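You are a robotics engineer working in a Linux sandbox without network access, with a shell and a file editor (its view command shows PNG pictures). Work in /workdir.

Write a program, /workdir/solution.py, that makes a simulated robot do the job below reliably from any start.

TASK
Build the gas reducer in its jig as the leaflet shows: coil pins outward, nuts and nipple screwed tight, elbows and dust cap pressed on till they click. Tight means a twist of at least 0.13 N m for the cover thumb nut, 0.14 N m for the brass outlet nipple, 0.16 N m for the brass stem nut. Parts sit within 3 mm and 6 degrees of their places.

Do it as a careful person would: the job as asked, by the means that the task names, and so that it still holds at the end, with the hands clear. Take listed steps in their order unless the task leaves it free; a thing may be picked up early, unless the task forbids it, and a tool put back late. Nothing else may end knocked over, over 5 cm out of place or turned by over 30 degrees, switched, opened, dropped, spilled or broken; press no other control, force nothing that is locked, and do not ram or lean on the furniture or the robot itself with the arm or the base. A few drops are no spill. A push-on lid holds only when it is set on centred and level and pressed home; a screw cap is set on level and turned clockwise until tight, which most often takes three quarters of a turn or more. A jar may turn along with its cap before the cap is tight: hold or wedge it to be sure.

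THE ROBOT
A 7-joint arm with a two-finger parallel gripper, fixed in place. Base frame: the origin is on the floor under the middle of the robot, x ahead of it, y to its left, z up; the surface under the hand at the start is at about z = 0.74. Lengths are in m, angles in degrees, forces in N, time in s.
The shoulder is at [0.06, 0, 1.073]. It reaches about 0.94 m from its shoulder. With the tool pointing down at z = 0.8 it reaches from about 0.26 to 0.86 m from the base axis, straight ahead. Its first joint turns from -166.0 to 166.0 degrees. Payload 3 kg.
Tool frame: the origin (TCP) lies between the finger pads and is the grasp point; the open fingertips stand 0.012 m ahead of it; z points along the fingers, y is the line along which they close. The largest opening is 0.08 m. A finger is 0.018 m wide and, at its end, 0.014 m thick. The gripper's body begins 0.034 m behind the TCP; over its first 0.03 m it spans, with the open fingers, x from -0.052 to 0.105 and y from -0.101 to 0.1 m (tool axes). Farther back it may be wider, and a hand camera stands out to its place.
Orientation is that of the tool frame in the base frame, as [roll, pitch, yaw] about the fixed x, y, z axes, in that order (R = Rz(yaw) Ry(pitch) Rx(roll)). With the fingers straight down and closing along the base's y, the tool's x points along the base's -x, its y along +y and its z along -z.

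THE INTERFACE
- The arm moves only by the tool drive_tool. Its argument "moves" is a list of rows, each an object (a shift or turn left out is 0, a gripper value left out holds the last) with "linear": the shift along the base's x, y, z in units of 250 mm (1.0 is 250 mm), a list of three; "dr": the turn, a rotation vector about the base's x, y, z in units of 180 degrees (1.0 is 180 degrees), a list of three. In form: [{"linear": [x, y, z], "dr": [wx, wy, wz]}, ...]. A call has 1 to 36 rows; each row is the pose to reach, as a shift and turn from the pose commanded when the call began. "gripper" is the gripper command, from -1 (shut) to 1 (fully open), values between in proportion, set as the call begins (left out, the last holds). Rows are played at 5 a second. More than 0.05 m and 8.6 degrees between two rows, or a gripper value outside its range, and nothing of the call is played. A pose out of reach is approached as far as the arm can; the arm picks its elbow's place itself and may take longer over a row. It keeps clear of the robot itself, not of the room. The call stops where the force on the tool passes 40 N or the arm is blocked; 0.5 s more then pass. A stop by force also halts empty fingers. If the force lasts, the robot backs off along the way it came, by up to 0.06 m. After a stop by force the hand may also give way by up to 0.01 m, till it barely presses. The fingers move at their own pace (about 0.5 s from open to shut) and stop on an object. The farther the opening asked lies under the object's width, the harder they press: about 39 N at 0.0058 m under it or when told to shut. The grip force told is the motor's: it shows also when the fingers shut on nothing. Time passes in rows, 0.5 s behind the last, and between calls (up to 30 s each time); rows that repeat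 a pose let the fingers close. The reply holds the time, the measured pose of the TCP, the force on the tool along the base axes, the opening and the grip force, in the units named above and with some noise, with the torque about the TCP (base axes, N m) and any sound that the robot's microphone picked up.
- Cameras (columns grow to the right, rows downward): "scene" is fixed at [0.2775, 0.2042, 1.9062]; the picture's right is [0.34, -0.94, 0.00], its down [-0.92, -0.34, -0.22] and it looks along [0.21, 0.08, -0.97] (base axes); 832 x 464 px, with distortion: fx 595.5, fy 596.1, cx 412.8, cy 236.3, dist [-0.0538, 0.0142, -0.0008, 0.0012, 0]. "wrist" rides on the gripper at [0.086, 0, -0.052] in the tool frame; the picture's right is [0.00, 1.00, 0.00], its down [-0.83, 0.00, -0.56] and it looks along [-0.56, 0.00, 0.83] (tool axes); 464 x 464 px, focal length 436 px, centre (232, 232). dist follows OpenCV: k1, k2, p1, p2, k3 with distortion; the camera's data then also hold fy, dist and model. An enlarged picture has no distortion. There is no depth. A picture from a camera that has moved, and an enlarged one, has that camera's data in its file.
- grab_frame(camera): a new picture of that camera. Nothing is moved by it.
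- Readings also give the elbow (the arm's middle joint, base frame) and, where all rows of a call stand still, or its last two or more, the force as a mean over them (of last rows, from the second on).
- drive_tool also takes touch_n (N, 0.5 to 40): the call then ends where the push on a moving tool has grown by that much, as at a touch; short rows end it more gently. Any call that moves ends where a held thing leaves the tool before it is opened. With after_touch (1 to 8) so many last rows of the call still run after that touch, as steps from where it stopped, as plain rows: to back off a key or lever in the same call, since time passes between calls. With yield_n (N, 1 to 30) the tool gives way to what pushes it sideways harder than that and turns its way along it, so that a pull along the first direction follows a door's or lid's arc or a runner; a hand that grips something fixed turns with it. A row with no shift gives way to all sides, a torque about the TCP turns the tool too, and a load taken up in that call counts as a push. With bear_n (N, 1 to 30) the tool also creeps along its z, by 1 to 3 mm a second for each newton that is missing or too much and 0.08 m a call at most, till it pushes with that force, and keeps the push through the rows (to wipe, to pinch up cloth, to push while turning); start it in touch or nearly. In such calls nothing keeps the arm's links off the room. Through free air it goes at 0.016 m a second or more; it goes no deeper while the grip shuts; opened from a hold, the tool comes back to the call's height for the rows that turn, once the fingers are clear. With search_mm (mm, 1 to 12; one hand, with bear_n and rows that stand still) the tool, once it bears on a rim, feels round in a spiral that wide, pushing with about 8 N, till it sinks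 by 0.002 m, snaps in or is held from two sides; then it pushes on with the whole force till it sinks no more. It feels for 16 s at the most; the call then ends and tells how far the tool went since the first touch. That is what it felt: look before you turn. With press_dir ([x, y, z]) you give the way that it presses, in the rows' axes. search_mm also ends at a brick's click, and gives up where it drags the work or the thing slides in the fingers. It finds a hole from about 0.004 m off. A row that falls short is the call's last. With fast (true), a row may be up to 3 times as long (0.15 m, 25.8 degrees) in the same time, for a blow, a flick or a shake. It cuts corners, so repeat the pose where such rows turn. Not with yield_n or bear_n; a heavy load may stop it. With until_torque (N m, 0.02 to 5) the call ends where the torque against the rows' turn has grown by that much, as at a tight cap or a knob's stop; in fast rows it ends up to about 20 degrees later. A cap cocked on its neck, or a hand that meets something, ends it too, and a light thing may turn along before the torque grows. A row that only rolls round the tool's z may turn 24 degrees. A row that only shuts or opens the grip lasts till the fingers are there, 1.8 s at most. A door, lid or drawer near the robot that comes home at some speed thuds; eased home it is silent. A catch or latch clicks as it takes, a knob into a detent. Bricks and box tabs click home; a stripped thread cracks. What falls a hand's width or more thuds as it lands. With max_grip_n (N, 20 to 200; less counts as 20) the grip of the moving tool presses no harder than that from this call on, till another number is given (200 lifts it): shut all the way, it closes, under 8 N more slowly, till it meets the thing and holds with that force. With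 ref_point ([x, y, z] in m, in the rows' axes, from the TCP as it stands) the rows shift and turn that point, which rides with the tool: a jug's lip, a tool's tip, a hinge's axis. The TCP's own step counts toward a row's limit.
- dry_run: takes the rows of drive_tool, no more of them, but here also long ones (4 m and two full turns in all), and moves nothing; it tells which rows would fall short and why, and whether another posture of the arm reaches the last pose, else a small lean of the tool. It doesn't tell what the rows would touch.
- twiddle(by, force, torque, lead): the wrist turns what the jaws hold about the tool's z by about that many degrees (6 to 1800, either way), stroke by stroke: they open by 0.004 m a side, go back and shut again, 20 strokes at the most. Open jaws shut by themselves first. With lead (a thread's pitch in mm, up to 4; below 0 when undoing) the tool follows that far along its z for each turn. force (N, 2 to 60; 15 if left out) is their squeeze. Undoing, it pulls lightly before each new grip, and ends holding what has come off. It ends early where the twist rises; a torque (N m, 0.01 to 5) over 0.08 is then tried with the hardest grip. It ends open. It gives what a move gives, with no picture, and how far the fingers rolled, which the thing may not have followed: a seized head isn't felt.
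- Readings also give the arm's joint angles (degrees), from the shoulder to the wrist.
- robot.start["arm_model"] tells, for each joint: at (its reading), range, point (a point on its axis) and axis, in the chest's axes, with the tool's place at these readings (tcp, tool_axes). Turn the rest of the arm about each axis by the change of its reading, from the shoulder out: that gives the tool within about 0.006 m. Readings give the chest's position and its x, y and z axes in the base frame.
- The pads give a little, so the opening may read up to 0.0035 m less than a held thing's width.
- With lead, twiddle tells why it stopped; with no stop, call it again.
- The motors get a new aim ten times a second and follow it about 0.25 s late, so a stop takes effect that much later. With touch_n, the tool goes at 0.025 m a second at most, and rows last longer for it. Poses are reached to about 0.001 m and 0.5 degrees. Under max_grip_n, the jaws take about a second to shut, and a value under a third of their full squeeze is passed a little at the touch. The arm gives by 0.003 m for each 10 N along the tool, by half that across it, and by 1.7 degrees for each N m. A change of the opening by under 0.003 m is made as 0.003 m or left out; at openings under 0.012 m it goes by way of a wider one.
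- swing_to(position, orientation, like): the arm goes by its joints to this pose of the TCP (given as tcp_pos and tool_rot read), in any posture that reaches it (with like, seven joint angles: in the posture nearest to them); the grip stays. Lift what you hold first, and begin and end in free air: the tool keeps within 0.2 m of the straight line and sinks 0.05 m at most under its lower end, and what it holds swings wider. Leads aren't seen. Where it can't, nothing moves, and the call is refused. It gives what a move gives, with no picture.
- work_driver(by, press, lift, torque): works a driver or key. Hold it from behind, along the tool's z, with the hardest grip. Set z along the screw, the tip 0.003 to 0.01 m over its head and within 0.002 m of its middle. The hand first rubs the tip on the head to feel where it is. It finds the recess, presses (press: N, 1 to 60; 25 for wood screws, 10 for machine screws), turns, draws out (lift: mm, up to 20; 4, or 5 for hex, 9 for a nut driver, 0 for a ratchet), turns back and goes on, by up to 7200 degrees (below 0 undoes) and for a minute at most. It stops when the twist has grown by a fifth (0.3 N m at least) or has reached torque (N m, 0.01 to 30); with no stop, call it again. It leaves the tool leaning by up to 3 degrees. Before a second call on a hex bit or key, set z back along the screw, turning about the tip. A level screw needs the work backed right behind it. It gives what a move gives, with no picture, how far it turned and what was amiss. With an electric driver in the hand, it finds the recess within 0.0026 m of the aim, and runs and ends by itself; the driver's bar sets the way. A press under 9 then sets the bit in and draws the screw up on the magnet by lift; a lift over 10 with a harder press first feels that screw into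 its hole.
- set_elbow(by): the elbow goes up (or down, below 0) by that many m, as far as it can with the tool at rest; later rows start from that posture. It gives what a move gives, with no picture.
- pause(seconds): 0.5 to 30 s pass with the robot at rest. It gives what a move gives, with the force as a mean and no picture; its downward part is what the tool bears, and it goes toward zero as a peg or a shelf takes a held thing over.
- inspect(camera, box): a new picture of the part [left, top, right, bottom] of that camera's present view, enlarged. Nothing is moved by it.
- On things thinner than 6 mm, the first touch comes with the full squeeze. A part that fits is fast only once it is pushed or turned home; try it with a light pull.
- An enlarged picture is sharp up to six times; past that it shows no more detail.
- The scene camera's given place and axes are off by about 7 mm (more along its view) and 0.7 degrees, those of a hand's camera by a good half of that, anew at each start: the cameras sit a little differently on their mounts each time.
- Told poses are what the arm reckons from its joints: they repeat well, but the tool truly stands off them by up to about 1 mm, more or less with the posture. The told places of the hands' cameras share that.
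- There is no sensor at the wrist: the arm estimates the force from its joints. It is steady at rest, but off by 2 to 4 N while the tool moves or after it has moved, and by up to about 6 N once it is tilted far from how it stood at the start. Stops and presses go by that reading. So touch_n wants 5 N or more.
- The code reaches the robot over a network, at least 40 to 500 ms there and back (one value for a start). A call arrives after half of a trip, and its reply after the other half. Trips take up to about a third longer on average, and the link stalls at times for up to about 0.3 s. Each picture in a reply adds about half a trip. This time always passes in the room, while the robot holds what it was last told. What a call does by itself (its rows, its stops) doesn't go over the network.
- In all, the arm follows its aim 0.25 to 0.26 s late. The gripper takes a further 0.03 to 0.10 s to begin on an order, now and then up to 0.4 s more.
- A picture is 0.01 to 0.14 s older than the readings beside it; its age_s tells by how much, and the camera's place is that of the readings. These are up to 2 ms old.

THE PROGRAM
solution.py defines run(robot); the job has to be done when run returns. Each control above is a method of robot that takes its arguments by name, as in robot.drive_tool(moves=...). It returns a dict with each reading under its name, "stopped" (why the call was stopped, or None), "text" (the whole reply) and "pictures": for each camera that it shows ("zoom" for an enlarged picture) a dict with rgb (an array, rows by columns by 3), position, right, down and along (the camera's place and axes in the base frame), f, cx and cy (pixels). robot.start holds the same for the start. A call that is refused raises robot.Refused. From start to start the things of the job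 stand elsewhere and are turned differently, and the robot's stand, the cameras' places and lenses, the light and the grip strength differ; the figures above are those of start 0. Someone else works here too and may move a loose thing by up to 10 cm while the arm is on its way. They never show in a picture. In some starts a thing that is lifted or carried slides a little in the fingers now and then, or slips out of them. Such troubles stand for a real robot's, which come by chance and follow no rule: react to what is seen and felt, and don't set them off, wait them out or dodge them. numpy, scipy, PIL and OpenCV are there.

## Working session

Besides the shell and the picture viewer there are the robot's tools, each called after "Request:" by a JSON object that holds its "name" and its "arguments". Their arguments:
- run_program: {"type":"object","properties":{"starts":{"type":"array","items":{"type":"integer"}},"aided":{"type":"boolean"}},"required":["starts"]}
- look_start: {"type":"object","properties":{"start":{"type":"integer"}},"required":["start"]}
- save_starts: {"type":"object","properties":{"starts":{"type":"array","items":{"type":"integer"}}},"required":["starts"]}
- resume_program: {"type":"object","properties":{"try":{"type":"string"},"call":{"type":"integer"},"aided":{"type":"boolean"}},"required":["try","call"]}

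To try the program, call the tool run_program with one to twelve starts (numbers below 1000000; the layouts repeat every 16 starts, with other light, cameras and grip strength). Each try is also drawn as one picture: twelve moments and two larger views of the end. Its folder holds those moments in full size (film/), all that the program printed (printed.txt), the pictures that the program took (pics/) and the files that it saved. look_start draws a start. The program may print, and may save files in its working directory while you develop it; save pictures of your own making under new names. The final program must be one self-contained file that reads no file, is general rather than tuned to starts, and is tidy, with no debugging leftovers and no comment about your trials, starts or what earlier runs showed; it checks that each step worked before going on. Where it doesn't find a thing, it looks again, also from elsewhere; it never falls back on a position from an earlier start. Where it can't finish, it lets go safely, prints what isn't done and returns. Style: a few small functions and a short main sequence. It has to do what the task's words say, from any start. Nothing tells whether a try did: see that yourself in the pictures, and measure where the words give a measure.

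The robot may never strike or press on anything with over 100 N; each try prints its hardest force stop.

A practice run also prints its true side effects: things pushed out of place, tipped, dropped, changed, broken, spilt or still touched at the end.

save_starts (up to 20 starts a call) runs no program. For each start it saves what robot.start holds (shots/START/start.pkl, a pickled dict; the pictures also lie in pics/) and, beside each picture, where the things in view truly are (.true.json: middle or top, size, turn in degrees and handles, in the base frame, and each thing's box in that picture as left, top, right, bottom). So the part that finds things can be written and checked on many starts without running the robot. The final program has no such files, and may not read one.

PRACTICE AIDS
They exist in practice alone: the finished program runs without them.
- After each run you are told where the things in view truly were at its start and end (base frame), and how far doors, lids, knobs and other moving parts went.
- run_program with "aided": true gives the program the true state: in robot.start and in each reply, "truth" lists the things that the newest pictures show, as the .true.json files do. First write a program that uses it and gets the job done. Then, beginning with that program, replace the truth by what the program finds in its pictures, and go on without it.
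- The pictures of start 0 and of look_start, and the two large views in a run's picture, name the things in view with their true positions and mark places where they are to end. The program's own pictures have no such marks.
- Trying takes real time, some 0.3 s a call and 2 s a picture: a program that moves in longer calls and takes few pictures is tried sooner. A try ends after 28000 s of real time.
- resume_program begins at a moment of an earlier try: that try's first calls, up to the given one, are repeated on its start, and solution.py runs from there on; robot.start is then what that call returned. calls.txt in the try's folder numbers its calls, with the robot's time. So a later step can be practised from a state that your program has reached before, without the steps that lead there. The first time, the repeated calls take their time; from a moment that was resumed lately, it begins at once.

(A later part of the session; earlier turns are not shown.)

```bash
cd /workdir; cat runs/008_start0/printed.txt | grep -v '^chest\|^elbow\|^joint\|^tcp_pos\|^tool_rot\|^time\|^contact' | head -75 | cut -c1-210
```

```text
go None 4.4 [0.6203, -0.0002, 0.8007] [180.0, 0.0, 180.0] [-1.0, -0.2, 0.7] None 0.0799 0.1 [28.4, 32.2, -26.6, 123.0, 28.0, 30.6, -19.2]
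p None 5.5 [0.62, 0.0, 0.8004] [180.0, 0.1, 180.0] [-0.9, -0.4, 0.6] [-0.93, -0.37, 0.58] 0.0799 0.0 [28.4, 32.2, -26.6, 123.1, 28.1, 30.5, -19.3]
p None 6.5 [0.62, 0.0001, 0.8004] [180.0, 0.1, 180.0] [-0.9, -0.3, 0.6] [-0.91, -0.36, 0.59] 0.0799 0.0 [28.4, 32.2, -26.6, 123.1, 28.1, 30.5, -19.3]
p None 7.6 [0.62, 0.0001, 0.8004] [180.0, 0.1, 180.0] [-0.9, -0.4, 0.6] [-0.91, -0.36, 0.58] 0.0799 0.0 [28.4, 32.2, -26.6, 123.1, 28.1, 30.5, -19.3]
fix None 8.3 [0.62, 0.0001, 0.8004] [180.0, 0.1, 180.0] [-0.9, -0.3, 0.6] None 0.0799 0.0 [28.4, 32.2, -26.6, 123.1, 28.1, 30.5, -19.3]
p None 9.4 [0.62, 0.0001, 0.8004] [180.0, 0.1, 180.0] [-0.9, -0.3, 0.6] [-0.9, -0.35, 0.58] 0.0799 0.1 [28.4, 32.2, -26.6, 123.1, 28.1, 30.5, -19.3]
fix None 10.1 [0.6201, 0.0003, 0.7994] [180.0, 0.1, 180.0] [-1.1, -0.7, 0.7] None 0.0799 0.1 [28.3, 32.3, -26.5, 123.1, 28.1, 30.4, -19.3]
p None 11.2 [0.6201, 0.0003, 0.7995] [180.0, 0.1, 180.0] [-1.1, -0.7, 0.7] [-1.14, -0.69, 0.67] 0.0799 0.1 [28.3, 32.3, -26.5, 123.1, 28.1, 30.4, -19.3]
fix None 11.9 [0.6201, 0.0003, 0.7994] [180.0, 0.1, 180.0] [-1.2, -0.7, 0.7] None 0.0799 0.1 [28.3, 32.3, -26.5, 123.1, 28.1, 30.4, -19.3]
p None 13.0 [0.6201, 0.0003, 0.7994] [180.0, 0.1, 180.0] [-1.2, -0.7, 0.6] [-1.17, -0.68, 0.65] 0.0799 0.0 [28.3, 32.3, -26.5, 123.1, 28.1, 30.4, -19.3]
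[0.0002, 0, 0] None 14.1 [0.6201, 0.0003, 0.7995] [180.0, 0.1, 180.0] [-1.2, -0.7, 0.7] [-1.17, -0.7, 0.65] 0.0799 0.1 [28.3, 32.3, -26.5, 123.1, 28.1, 30.4, -19.3]
[0.0002, 0, 0] None 15.3 [0.6201, 0.0003, 0.7994] [180.0, 0.1, 180.0] [-1.1, -0.6, 0.6] [-1.15, -0.7, 0.65] 0.0799 0.1 [28.3, 32.3, -26.5, 123.1, 28.1, 30.4, -19.3]
[-0.0002, 0, 0] None 16.4 [0.6201, 0.0003, 0.7994] [180.0, 0.1, 180.0] [-1.1, -0.7, 0.7] [-1.16, -0.7, 0.66] 0.0799 0.0 [28.3, 32.3, -26.5, 123.1, 28.1, 30.4, -19.3]
[-0.0002, 0, 0] None 17.6 [0.6201, 0.0003, 0.7995] [180.0, 0.1, 180.0] [-1.2, -0.7, 0.6] [-1.15, -0.7, 0.66] 0.0799 0.0 [28.3, 32.3, -26.5, 123.1, 28.1, 30.4, -19.3]
[0, 0.0005, 0] None 18.7 [0.6201, 0.0003, 0.7994] [180.0, 0.1, 180.0] [-1.2, -0.7, 0.6] [-1.15, -0.68, 0.66] 0.0799 0.0 [28.3, 32.3, -26.5, 123.1, 28.1, 30.4, -19.3]
[0, -0.0005, 0] None 19.9 [0.6201, 0.0003, 0.7994] [180.0, 0.1, 180.0] [-1.2, -0.7, 0.6] [-1.16, -0.68, 0.66] 0.0799 0.1 [28.3, 32.3, -26.5, 123.1, 28.1, 30.4, -19.3]
dn None 21.0 [0.62, 0.0001, 0.7958] [180.0, 0.1, 180.0] [-1.1, -1.2, -0.1] None 0.0799 0.0 [28.0, 32.8, -26.1, 122.9, 28.5, 30.0, -19.5]
dn None 22.1 [0.6201, -0.0001, 0.79] [180.0, 0.0, 180.0] [-0.3, -0.8, 0.2] None 0.0799 0.0 [27.5, 33.5, -25.5, 122.7, 28.9, 29.5, -19.9]
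dn None 23.3 [0.62, -0.0001, 0.7848] [180.0, 0.1, 180.0] [-0.2, -0.8, -1.3] None 0.0799 0.0 [27.1, 34.2, -25.0, 122.5, 29.4, 29.0, -20.2]
dn None 24.4 [0.62, -0.0003, 0.7806] [180.0, 0.1, 180.0] [-0.1, 0.2, -0.2] None 0.0799 0.1 [26.8, 34.7, -24.6, 122.3, 29.7, 28.6, -20.5]
dn None 25.6 [0.6199, 0.0, 0.7748] [180.0, 0.0, 180.0] [0.1, -1.7, 0.2] None 0.0799 0.0 [26.3, 35.5, -24.0, 122.1, 30.1, 28.1, -20.8]
dn None 26.7 [0.6196, 0.0002, 0.7702] [180.0, 0.0, 180.0] [-0.6, -2.3, -0.1] None 0.0799 0.1 [26.0, 36.1, -23.6, 121.9, 30.5, 27.7, -21.0]
touch stopped in row 12: the force on the tool changed by as much as was asked; the commanded pose now lies on the row's line, as far along as the tool got 29.8 [0.6204, 0.0001, 0.7527] [180.0, -0.1, 180.0] [-0
wrist_torque: [0.19, -0.05, -0.06]
finger_gap: 0.0202
gripper_force: 0.0
stopped in row 12: the force on the tool changed by as much as was asked; the commanded pose now lies on the row's line, as far along as the tool got
p None 30.8 [0.6204, 0.0001, 0.7527] [180.0, -0.1, 180.0] [-0.6, -1.3, 0.2] [-0.56, -1.28, 0.28] 0.0202 0.0 [24.6, 38.5, -22.0, 120.7, 31.4, 26.5, -21.6]
up None 31.6 [0.6202, 0.0002, 0.758] [180.0, -0.1, -179.9] [0.0, -0.7, -0.4] None 0.0202 0.1 [25.0, 37.8, -22.4, 121.0, 31.0, 26.9, -21.3]
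touch stopped in row 15: the force on the tool changed by as much as was asked; the commanded pose now lies on the row's line, as far along as the tool got 35.1 [0.6204, -0.0, 0.7527] [180.0, -0.1, 180.0] [-0.7
up None 35.9 [0.6202, -0.0002, 0.7577] [-180.0, -0.2, -179.9] [-0.2, -1.2, 0.0] None 0.0202 0.0 [24.9, 37.8, -22.3, 121.0, 30.9, 26.9, -21.3]
touch stopped in row 3: the force on the tool changed by as much as was asked; the commanded pose now lies on the row's line, as far along as the tool got 37.2 [0.6204, 0.0002, 0.7529] [-180.0, -0.1, -179.9] [0
up None 37.9 [0.6193, -0.0003, 0.7545] [-180.0, -0.1, -179.9] [0.3, -1.0, -1.1] None 0.0202 0.1 [24.6, 38.0, -21.9, 121.1, 31.0, 26.5, -21.4]
bear stopped in row 2: the force on the tool passed its limit at 40 N (the readings are from after the stop); the commanded pose is now the measured one 38.8 [0.6193, 0.0002, 0.7529] [-180.0, -0.1, -179.9] [-0.
mean force: [-1.4, -0.79, 3.78]
wrist_torque: [0.14, -0.14, 0.0]
finger_gap: 0.0202
gripper_force: 0.0
stops so far: 1, the hardest at 40 N
stopped in row 2: the force on the tool passed its limit at 40 N (the readings are from after the stop); the commanded pose is now the measured one
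up None 40.2 [0.6185, 0.0, 0.903] [-180.0, -0.1, 180.0] [-0.8, -1.1, 0.3] None 0.0202 0.1 [33.0, 18.6, -33.2, 124.8, 15.6, 40.5, -10.8]
('yaw', 0) None 40.9 [0.6209, 0.0001, 0.8994] [-180.0, -0.2, -179.9] [-0.2, -1.2, -0.1] None 0.0202 0.1 [32.6, 19.4, -32.8, 124.3, 16.1, 40.5, -11.1]
tilt None 44.1 [0.6201, -0.0006, 0.9005] [-179.8, 50.2, -179.8] [0.4, -1.7, -1.1] None 0.0202 0.1 [80.2, 49.1, -72.8, 135.6, 142.3, 31.4, -101.4]
elb None 45.7 [0.62, -0.0001, 0.9004] [-179.8, 50.1, -179.8] [0.6, -0.8, 0.9] None 0.0202 0.1 [50.9, 21.8, -47.0, 129.8, 159.8, 16.0, -144.8]
back None 48.5 [0.6201, -0.0005, 0.8998] [180.0, 0.0, 179.6] [-0.6, -2.1, -0.6] None 0.0202 0.0 [62.3, 35.8, -64.7, 122.2, 43.7, 49.9, -28.8]
elb None 50.3 [0.62, -0.0009, 0.8997] [180.0, 0.1, 179.7] [0.3, -0.4, -0.8] None 0.0202 0.1 [15.6, 16.6, -15.7, 125.1, 7.1, 39.0, -4.7]
('yaw', 90) None 53.2 [0.62, 0.0009, 0.8999] [180.0, -0.3, -89.7] [0.0, -0.3, -0.5] None 0.0202 0.0 [2.6, 16.0, -2.5, 125.1, 0.7, 38.9, -90.6]
tilt None 55.3 [0.62, 0.0003, 0.9003] [179.8, 50.0, -90.0] [0.6, -1.4, 1.5] None 0.0202 0.0 [-22.5, 24.8, 10.2, 116.2, 50.2, 64.8, -135.7]
elb None 56.1 [0.62, 0.0003, 0.9002] [179.8, 50.0, -90.1] [0.7, -1.6, 1.6] None 0.0202 0.0 [-22.4, 24.8, 10.2, 116.2, 50.2, 64.8, -135.7]
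back None 58.1 [0.6202, -0.0007, 0.9004] [-179.5, 0.4, -90.4] [0.4, -0.4, -0.1] None 0.0202 0.1 [1.3, 15.9, -1.5, 125.4, 1.3, 38.3, -90.8]
elb None 58.9 [0.6202, -0.0004, 0.9005] [-179.5, 0.4, -90.3] [0.4, -0.5, 0.0] None 0.0202 0.0 [1.4, 15.9, -1.5, 125.4, 1.3, 38.3, -90.8]
('yaw', 180) None 61.7 [0.6197, 0.0002, 0.8996] [179.6, -0.3, 0.5] [-0.7, -1.1, 0.2] None 0.0202 0.1 [-11.3, 16.3, 11.4, 125.3, -5.8, 38.5, -176.3]
tilt None 63.7 [0.6207, -0.0002, 0.9006] [179.4, 49.9, -0.6] [-0.6, -0.4, 1.6] None 0.0202 0.0 [-6.0, 48.1, 8.8, 72.7, -4.7, 109.6, -176.3]
elb None 64.6 [0.6207, -0.0002, 0.9005] [179.4, 50.0, -0.6] [-0.9, -0.4, 0.9] None 0.0202 0.0 [-6.0, 48.2, 8.7, 72.5, -4.7, 109.8, -176.3]
back None 66.7 [0.6191, 0.0003, 0.8991] [-179.7, 0.0, 0.2] [-0.5, -0.8, -1.6] None 0.0202 0.0 [-11.3, 16.3, 11.3, 125.2, -4.5, 38.9, -177.1]
elb None 67.5 [0.6193, 0.0004, 0.8992] [-179.7, 0.0, 0.2] [-0.4, -0.9, -1.6] None 0.0202 0.1 [-11.3, 16.3, 11.3, 125.1, -4.6, 38.9, -177.1]
('yaw', 90) None 70.3 [0.6201, -0.0006, 0.8999] [180.0, 0.5, -90.5] [-1.9, -0.9, 0.1] None 0.0202 0.0 [-0.1, 16.1, 0.0, 125.0, 0.7, 39.0, -90.2]
tilt None 72.0 [0.6201, 0.0009, 0.9014] [-179.6, 49.6, -89.4] [0.5, -0.6, 2.7] None 0.0202 0.1 [-22.2, 24.5, 10.0, 116.4, 50.1, 64.5, -136.0]
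elb None 72.8 [0.6202, -0.0, 0.9009] [-179.6, 49.6, -89.3] [0.8, -1.5, 2.9] None 0.0202 0.1 [-22.2, 24.6, 10.0, 116.3, 50.1, 64.5, -136.0]
back None 74.6 [0.6194, 0.0009, 0.8996] [180.0, 0.0, -90.2] [1.4, -0.3, -0.3] None 0.0202 0.2 [1.8, 16.0, -1.8, 125.2, 0.8, 38.8, -90.3]
elb None 75.5 [0.6198, 0.0005, 0.8994] [-180.0, 0.0, -90.1] [1.8, -0.7, -0.5] None 0.0202 0.0 [1.8, 16.1, -1.8, 125.1, 0.8, 38.8, -90.4]
('yaw', 0) None 78.2 [0.6202, 0.0001, 0.8999] [179.9, 0.2, -180.0] [0.3, 0.0, 0.0] None 0.0202 0.1 [13.0, 16.4, -13.0, 125.2, 6.0, 38.8, -4.2]
tilt None 81.8 [0.62, -0.0007, 0.9007] [179.7, 50.0, 179.6] [0.0, -1.4, -0.3] None 0.0202 0.0 [81.0, 50.8, -73.4, 135.9, 141.6, 32.4, -99.0]
elb None 83.6 [0.6199, -0.0005, 0.9004] [-179.9, 49.9, 179.9] [-0.4, -2.5, 0.4] None 0.0202 0.2 [43.1, 19.4, -39.9, 129.1, 163.5, 14.6, -151.4]
back None 86.5 [0.6194, -0.0001, 0.8997] [179.8, 0.0, 179.9] [-0.3, -1.9, 1.1] None 0.0202 0.0 [62.3, 35.6, -64.6, 122.4, 43.8, 49.9, -29.1]
elb None 88.3 [0.6198, 0.0002, 0.9004] [179.8, 0.0, -180.0] [-0.9, -0.4, 0.3] None 0.0202 0.0 [19.2, 17.0, -19.2, 124.9, 9.0, 39.4, -6.2]
('yaw', -90) None 91.1 [0.6205, -0.0008, 0.8997] [179.8, 0.1, 89.9] [-0.9, -1.0, -0.9] None 0.0202 0.1 [31.5, 18.9, -31.7, 124.8, 15.2, 39.8, 79.6]
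tilt None 93.0 [0.6196, 0.0004, 0.9004] [-179.6, 50.0, 90.0] [-4.0, 0.2, -0.5] None 0.0202 0.2 [66.9, 41.8, -58.4, 119.1, -18.0, 50.5, 115.6]
elb None 93.9 [0.6196, 0.0011, 0.8993] [-179.5, 50.0, 90.1] [-2.2, -0.8, -0.4] None 0.0202 0.0 [65.0, 40.1, -56.3, 118.9, -20.7, 51.1, 117.5]
back None 95.9 [0.6205, -0.0001, 0.9008] [179.9, -0.1, 90.3] [-0.2, -0.6, 0.8] None 0.0202 0.1 [38.9, 20.6, -39.2, 124.4, 20.0, 41.0, 76.0]
elb None 97.0 [0.6202, -0.0, 0.9003] [180.0, 0.0, 90.2] [0.1, -0.8, 0.1] None 0.0202 0.0 [26.9, 18.0, -27.0, 124.8, 12.7, 39.8, 81.0]
```

```bash
cd /workdir; ls; cat dev/build.sh; wc -l src/* dev/*.py; cat src/a_geometry.py
```

```text
dev
pics
runs
shots
solution.py
src
start0
#!/bin/bash
# usage: build.sh [extra files appended]
cd /workdir; cat src/*.py > dev/lib.py; cat dev/lib.py "$@" > solution.py
   61 src/a_geometry.py
  144 src/b_solids.py
  108 src/d_fitting.py
   54 dev/base0.py
   24 dev/fit2.py
   24 dev/fit3.py
   42 dev/fitjig.py
    8 dev/fitjig2.py
   56 dev/fitparts.py
   14 dev/hand.py
   17 dev/leaf.py
  313 dev/lib.py
   27 dev/meas.py
   15 dev/sheet.py
   46 dev/tools.py
   25 dev/tri.py
  978 total
"""Builds the gas reducer in its jig, step by step as its leaflet shows.

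Lengths are in mm and angles in degrees; a pose is a 4x4 matrix. Every part has a small solid model that is
fitted to the wrist camera's pictures: on the bench, in the fingers and in its final place.
"""
import itertools

import cv2
import numpy as np
from scipy.spatial.transform import Rotation


class Trouble(Exception):
    """A step did not work out."""


# ---------------------------------------------------------------- poses

inv = np.linalg.inv
norm = np.linalg.norm


def shift(x=0.0, y=0.0, z=0.0):
    pose = np.eye(4)
    pose[:3, 3] = x, y, z
    return pose


def turn(x=0.0, y=0.0, z=0.0):
    """The pose of a rotation vector."""
    pose = np.eye(4)
    pose[:3, :3] = cv2.Rodrigues(np.radians([x, y, z]))[0]
    return pose


def nudge(six):
    return shift(*six[:3]) @ turn(*six[3:6])


def turn_of(pose):
    return Rotation.from_matrix(pose[:3, :3]).as_rotvec(degrees=True)


def apply(pose, points):
    return np.asarray(points) @ pose[:3, :3].T + pose[:3, 3]


def unit(v):
    return v / (norm(v, axis=-1, keepdims=True) + 1e-12)


def heading(v):
    return np.degrees(np.arctan2(v[1], v[0]))


def angle(a, b):
    return np.degrees(np.arccos(np.clip(unit(a) @ unit(b), -1, 1)))


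def wrap(a, period=360):
    return (a + period / 2) % period - period / 2
```

```bash
cd /workdir; cat src/b_solids.py; cat src/d_fitting.py
```

```text
# ---------------------------------------------------------------- solids

def along_line(a, b, gap=1.0):
    """Points on a straight edge, with their tangents."""
    count = int(np.clip(norm(b - a) / gap + 0.37, 1, 24))
    points = a + np.outer((np.arange(count) + 0.5) / count, b - a)
    return points, np.tile(unit(b - a), (count, 1))


def ring(radius, height, count):
    a = np.arange(count) * 2 * np.pi / count
    return np.stack([radius * np.cos(a), radius * np.sin(a), np.full(count, float(height))], 1)


class Lathe:
    """A turned solid: its outer and inner profile as (radius, height) from the bottom up."""

    def __init__(self, outer, inner=()):
        self.outer, self.inner = np.array(outer, float), np.array(inner, float).reshape(-1, 2)
        radius = self.outer[:, 0].max()
        self.low, self.high = np.array([-radius, -radius, outer[0][1]]), np.array([radius, radius, outer[-1][1]])

    def contains(self, p, margin):
        r, h = np.hypot(p[:, 0], p[:, 1]), p[:, 2]
        within = r < np.interp(h, self.outer[:, 1], self.outer[:, 0]) + margin
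        if len(self.inner):
            within &= r > np.interp(h, self.inner[:, 1], self.inner[:, 0], left=-99, right=-99) - margin
        return within

    def edges(self, eye):
        for r, h in np.vstack([self.outer, self.inner]):
            points = ring(r, h, 120 if r > 25 else 40)
            yield points, unit(np.cross([0, 0, 1], points))
        for (r0, h0), (r1, h1) in zip(self.outer, self.outer[1:]):
            if h1 - h0 > 1.5:
                cosine = (r0 + (eye[2] - h0) * (r1 - r0) / (h1 - h0)) / (norm(eye[:2]) + 1e-9)
                for side in (-1, 1) if abs(cosine) < 1 else ():
                    a = np.radians(heading(eye)) + side * np.arccos(cosine)
                    way = np.array([np.cos(a), np.sin(a)])
                    yield along_line(np.append(r0 * way, h0), np.append(r1 * way, h1), 0.6)

    def hulls(self):
        rings = [ring(r, h, 20) for r, h in self.outer]
        return [np.vstack(pair) for pair in zip(rings, rings[1:])]


class Spring(Lathe):
    """A helix of round wire with flat ends; it takes up the room of a tube."""

    def __init__(self, radius, height, turns, wire, flat=0.5):
        super().__init__([(radius + wire, 0), (radius + wire, height)])
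        a = np.radians(np.arange(0, 360 * turns, 12))
        rise = np.interp(a / (2 * np.pi), [flat, turns - flat], [wire, height - wire])
        self.path = np.stack([radius * np.cos(a), radius * np.sin(a), rise], 1)
        self.wire = wire

    def contains(self, p, margin):
        return super().contains(p, margin) & (margin > 0)

    def edges(self, eye):
        tangents = unit(np.gradient(self.path, axis=0))
        across = unit(np.cross(tangents, eye - self.path)) * self.wire
        return [(self.path + across, tangents), (self.path - across, tangents)]


class Block:
    """A box, given by its spans along x, y and z; its edges may be rounded."""

    def __init__(self, spans, rounding):
        self.low, self.high = np.array(spans, float).T
        self.rounding, self.core = rounding, (self.low + rounding, self.high - rounding)
        self.corners = np.array(list(itertools.product(*zip(*self.core))))

    def contains(self, p, margin):
        return norm(p - np.clip(p, *self.core), axis=1) <= max(self.rounding + margin, 0)

    def edges(self, eye):
        for i, k in itertools.product(range(8), (1, 2, 4)):
            if not i & k:
                points, tangents = along_line(self.corners[i], self.corners[i + k])
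                for side in {-self.rounding, self.rounding}:
                    yield points + side * unit(np.cross(tangents, eye - points)), tangents

    def hulls(self):
        return [np.vstack([self.corners + self.rounding * d for d in np.vstack([np.eye(3), -np.eye(3)])])]


class Shape:
    """Solids at their poses. Those that are not `drawn` hide things and take up room, but give no edges."""

    def __init__(self, solids=()):
        self.solids = list(solids)

    def __add__(self, other):
        return Shape(self.solids + other.solids)

    def at(self, pose):
        return Shape((solid, pose @ own, drawn) for solid, own, drawn in self.solids)

    def plain(self):
        return Shape((solid, own, False) for solid, own, _ in self.solids)

    def contains(self, points, margin):
        hit = np.zeros(len(points), bool)
        for solid, own, _ in self.solids:
            p = (points - own[:3, 3]) @ own[:3, :3]
            near = np.flatnonzero(((p > solid.low - margin) & (p < solid.high + margin)).all(1))
            hit[near] |= solid.contains(p[near], margin)
        return hit

    def edges(self, eye):
        """Points and tangents of all edges and outlines, for an eye at that place."""
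        points, tangents = [], []
        for solid, own, drawn in self.solids:
            for p, t in solid.edges(apply(inv(own), eye)) if drawn else ():
                points.append(apply(own, p))
                tangents.append(t @ own[:3, :3].T)
        return np.vstack(points), np.vstack(tangents)

    def hides(self, points, eye):
        steps = np.geomspace(0.5, min(130, 0.8 * norm(points - eye, axis=1).min()), 40)
        rays = points[:, None] + steps[:, None] * unit(eye - points)[:, None]
        return self.contains(rays.reshape(-1, 3), -0.12).reshape(len(points), -1).any(1)

    def hulls(self):
        return [apply(own, hull) for solid, own, _ in self.solids for hull in solid.hulls()]


def one(solid):
    return Shape([(solid, np.eye(4), True)])


def lathe(outer, inner=(), x=0, y=0):
    return one(Lathe(outer, inner)).at(shift(x, y))


def block(*spans, rounding=0):
    return one(Block(spans, rounding))


def join(shapes):
    return sum(shapes, Shape())


# ---------------------------------------------------------------- fitting shapes to pictures

class View:
    """A picture with its camera. `told` is the camera's pose as reported, `pose` the corrected one."""

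    def __init__(self, picture, correction=np.eye(4)):
        self.rgb, self.f = picture['rgb'], picture['f']
        self.centre = np.array([picture['cx'], picture['cy']]) - 0.5
        self.size = np.array(self.rgb.shape[1::-1])
        axes = np.stack([picture['right'], picture['down'], picture['along']], 1)
        self.told = shift(*1000 * np.array(picture['position']))
        self.told[:3, :3] = Rotation.from_matrix(axes).as_matrix()
        self.pose = self.told @ correction
        self.log = np.log(self.rgb.astype(np.float32) + 12)
        smooth = cv2.GaussianBlur(self.log, (0, 0), 1.1)
        self.slopes = [cv2.Sobel(smooth, -1, 1 - k, k, scale=1 / 8) for k in (0, 1)]
        self.noise = max(0.004, 3 * float(np.median(norm(self.slopes[0], axis=2))))

    def pixels(self, points):
        """Projects points that are given in the camera's axes."""
        return self.centre + self.f * points[..., :2] / np.maximum(points[..., 2:], 1)

    def project(self, points):
        return self.pixels(apply(inv(self.pose), points))

    def shows(self, pixels, border=3):
        return ((pixels > border) & (pixels < self.size - 1 - border)).all(-1)

    def on_level(self, pixels, z):
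        """The points at height z that these pixels look at."""
        flat = (np.asarray(pixels, float) - self.centre) / self.f
        rays = flat @ self.pose[:3, :2].T + self.pose[:3, 2]
        return self.pose[:3, 3] + rays * (z - self.pose[2, 3]) / rays[..., 2:]

    def contrast(self, pixels, normals):
        """How steeply the colour changes at these pixels along these normals, in units of the grain."""
        grid = pixels.astype(np.float32)
        dx, dy = (cv2.remap(s, grid[..., 0], grid[..., 1], cv2.INTER_LINEAR) for s in self.slopes)
        across = norm(dx * normals[..., :1] + dy * normals[..., 1:], axis=-1)
        aside = norm(dx * normals[..., 1:] - dy * normals[..., :1], axis=-1)
        return np.maximum(across - aside, 0) / self.noise

    def outline(self, points, tangents):
        """Pixels and unit normals of edge points that are given in the camera's axes."""
        pixels = self.pixels(points)
        way = unit(self.pixels(points + 0.1 * tangents) - pixels)
        return pixels, way[..., ::-1] * (1, -1)

    def visible(self, shape, seen):
        """The edge points and tangents of a shape that show when it has the pose `seen` in the camera's axes."""
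        eye = inv(seen)[:3, 3]
        points, tangents = shape.edges(eye)
        keep = self.shows(self.pixels(apply(seen, points)))
        if keep.any():
            keep[keep] = ~shape.hides(points[keep], eye)
        return points[keep], tangents[keep]


def edge_marks(view, shape, seen, reach):
    """For each visible edge point: its pixel, its normal, and the picture's edges within reach along that."""
    points, tangents = view.visible(shape, seen)
    if len(points) < 8:
        return None
    pixels, normals = view.outline(apply(seen, points), tangents @ seen[:3, :3].T)
    scale = view.f / apply(seen, points)[:, 2].mean()
    span = int(np.ceil(max(3.0, reach * scale)))
    steps = np.arange(-span, span + 1)
    line = pixels[:, None] + steps[:, None] * normals[:, None]
    profile = sum(view.contrast(line + side * normals[:, None, ::-1] * (1, -1), normals[:, None])
                  for side in (-1.5, 0, 1.5)) / 3
    before, here, after = profile[:, :-2], profile[:, 1:-1], profile[:, 2:]
    peak = (here > before) & (here >= after) & (here > 0.7)
    offsets = steps[1:-1] + peak * 0.5 * (after - before) / np.maximum(2 * here - before - after, 1e-6)
    return points, pixels, normals, offsets, peak * here ** 2 / (here ** 2 + 4), scale


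def fit(sights, spread, widths=(1.0, 0.6, 0.35, 0.2, 0.12)):
    """Finds the numbers x that lay shapes on their pictures; returns them and the share of edges that match.

    A sight is (view, shape, seen), with seen(x) the shape's pose in the camera's axes. `spread` is how far each
    number is expected to lie from zero, and `widths` how far the edges may be off in each round.
    """
    x, prior = np.zeros(len(spread)), np.diag(1 / np.square(spread))
    for width in widths:
        terms = []
        for view, shape, seen in sights:
            marks = edge_marks(view, shape, seen(x), 2.5 * width)
            if marks:
                points, pixels, normals, offsets, weights, scale = marks
                moved = [view.pixels(apply(seen(x + d), points)) - pixels for d in 0.01 * np.eye(len(x))]
                slope = np.einsum('kni,ni->nk', moved, normals) / 0.01
                terms.append((slope, offsets, weights, max(0.7, width * scale)))
        if not terms:
            return x, 0.0
        step = np.zeros(len(x))
        for _ in range(8):
            matrix, vector, matched = prior.copy(), -prior @ x, []
            for slope, offsets, weights, blur in terms:
                pull = weights * np.exp(-0.5 * ((offsets - (slope @ step)[:, None]) / blur) ** 2)
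                matched.append(pull.max(1))
                pull /= (pull.sum(1, keepdims=True) + 0.15) * (2 * blur) ** 2
                matrix += slope.T @ (slope * pull.sum(1, keepdims=True))
                vector += slope.T @ (pull * offsets).sum(1)
            step = np.linalg.solve(matrix, vector)
        x = x + step
    return x, float(np.concatenate(matched).mean())
```

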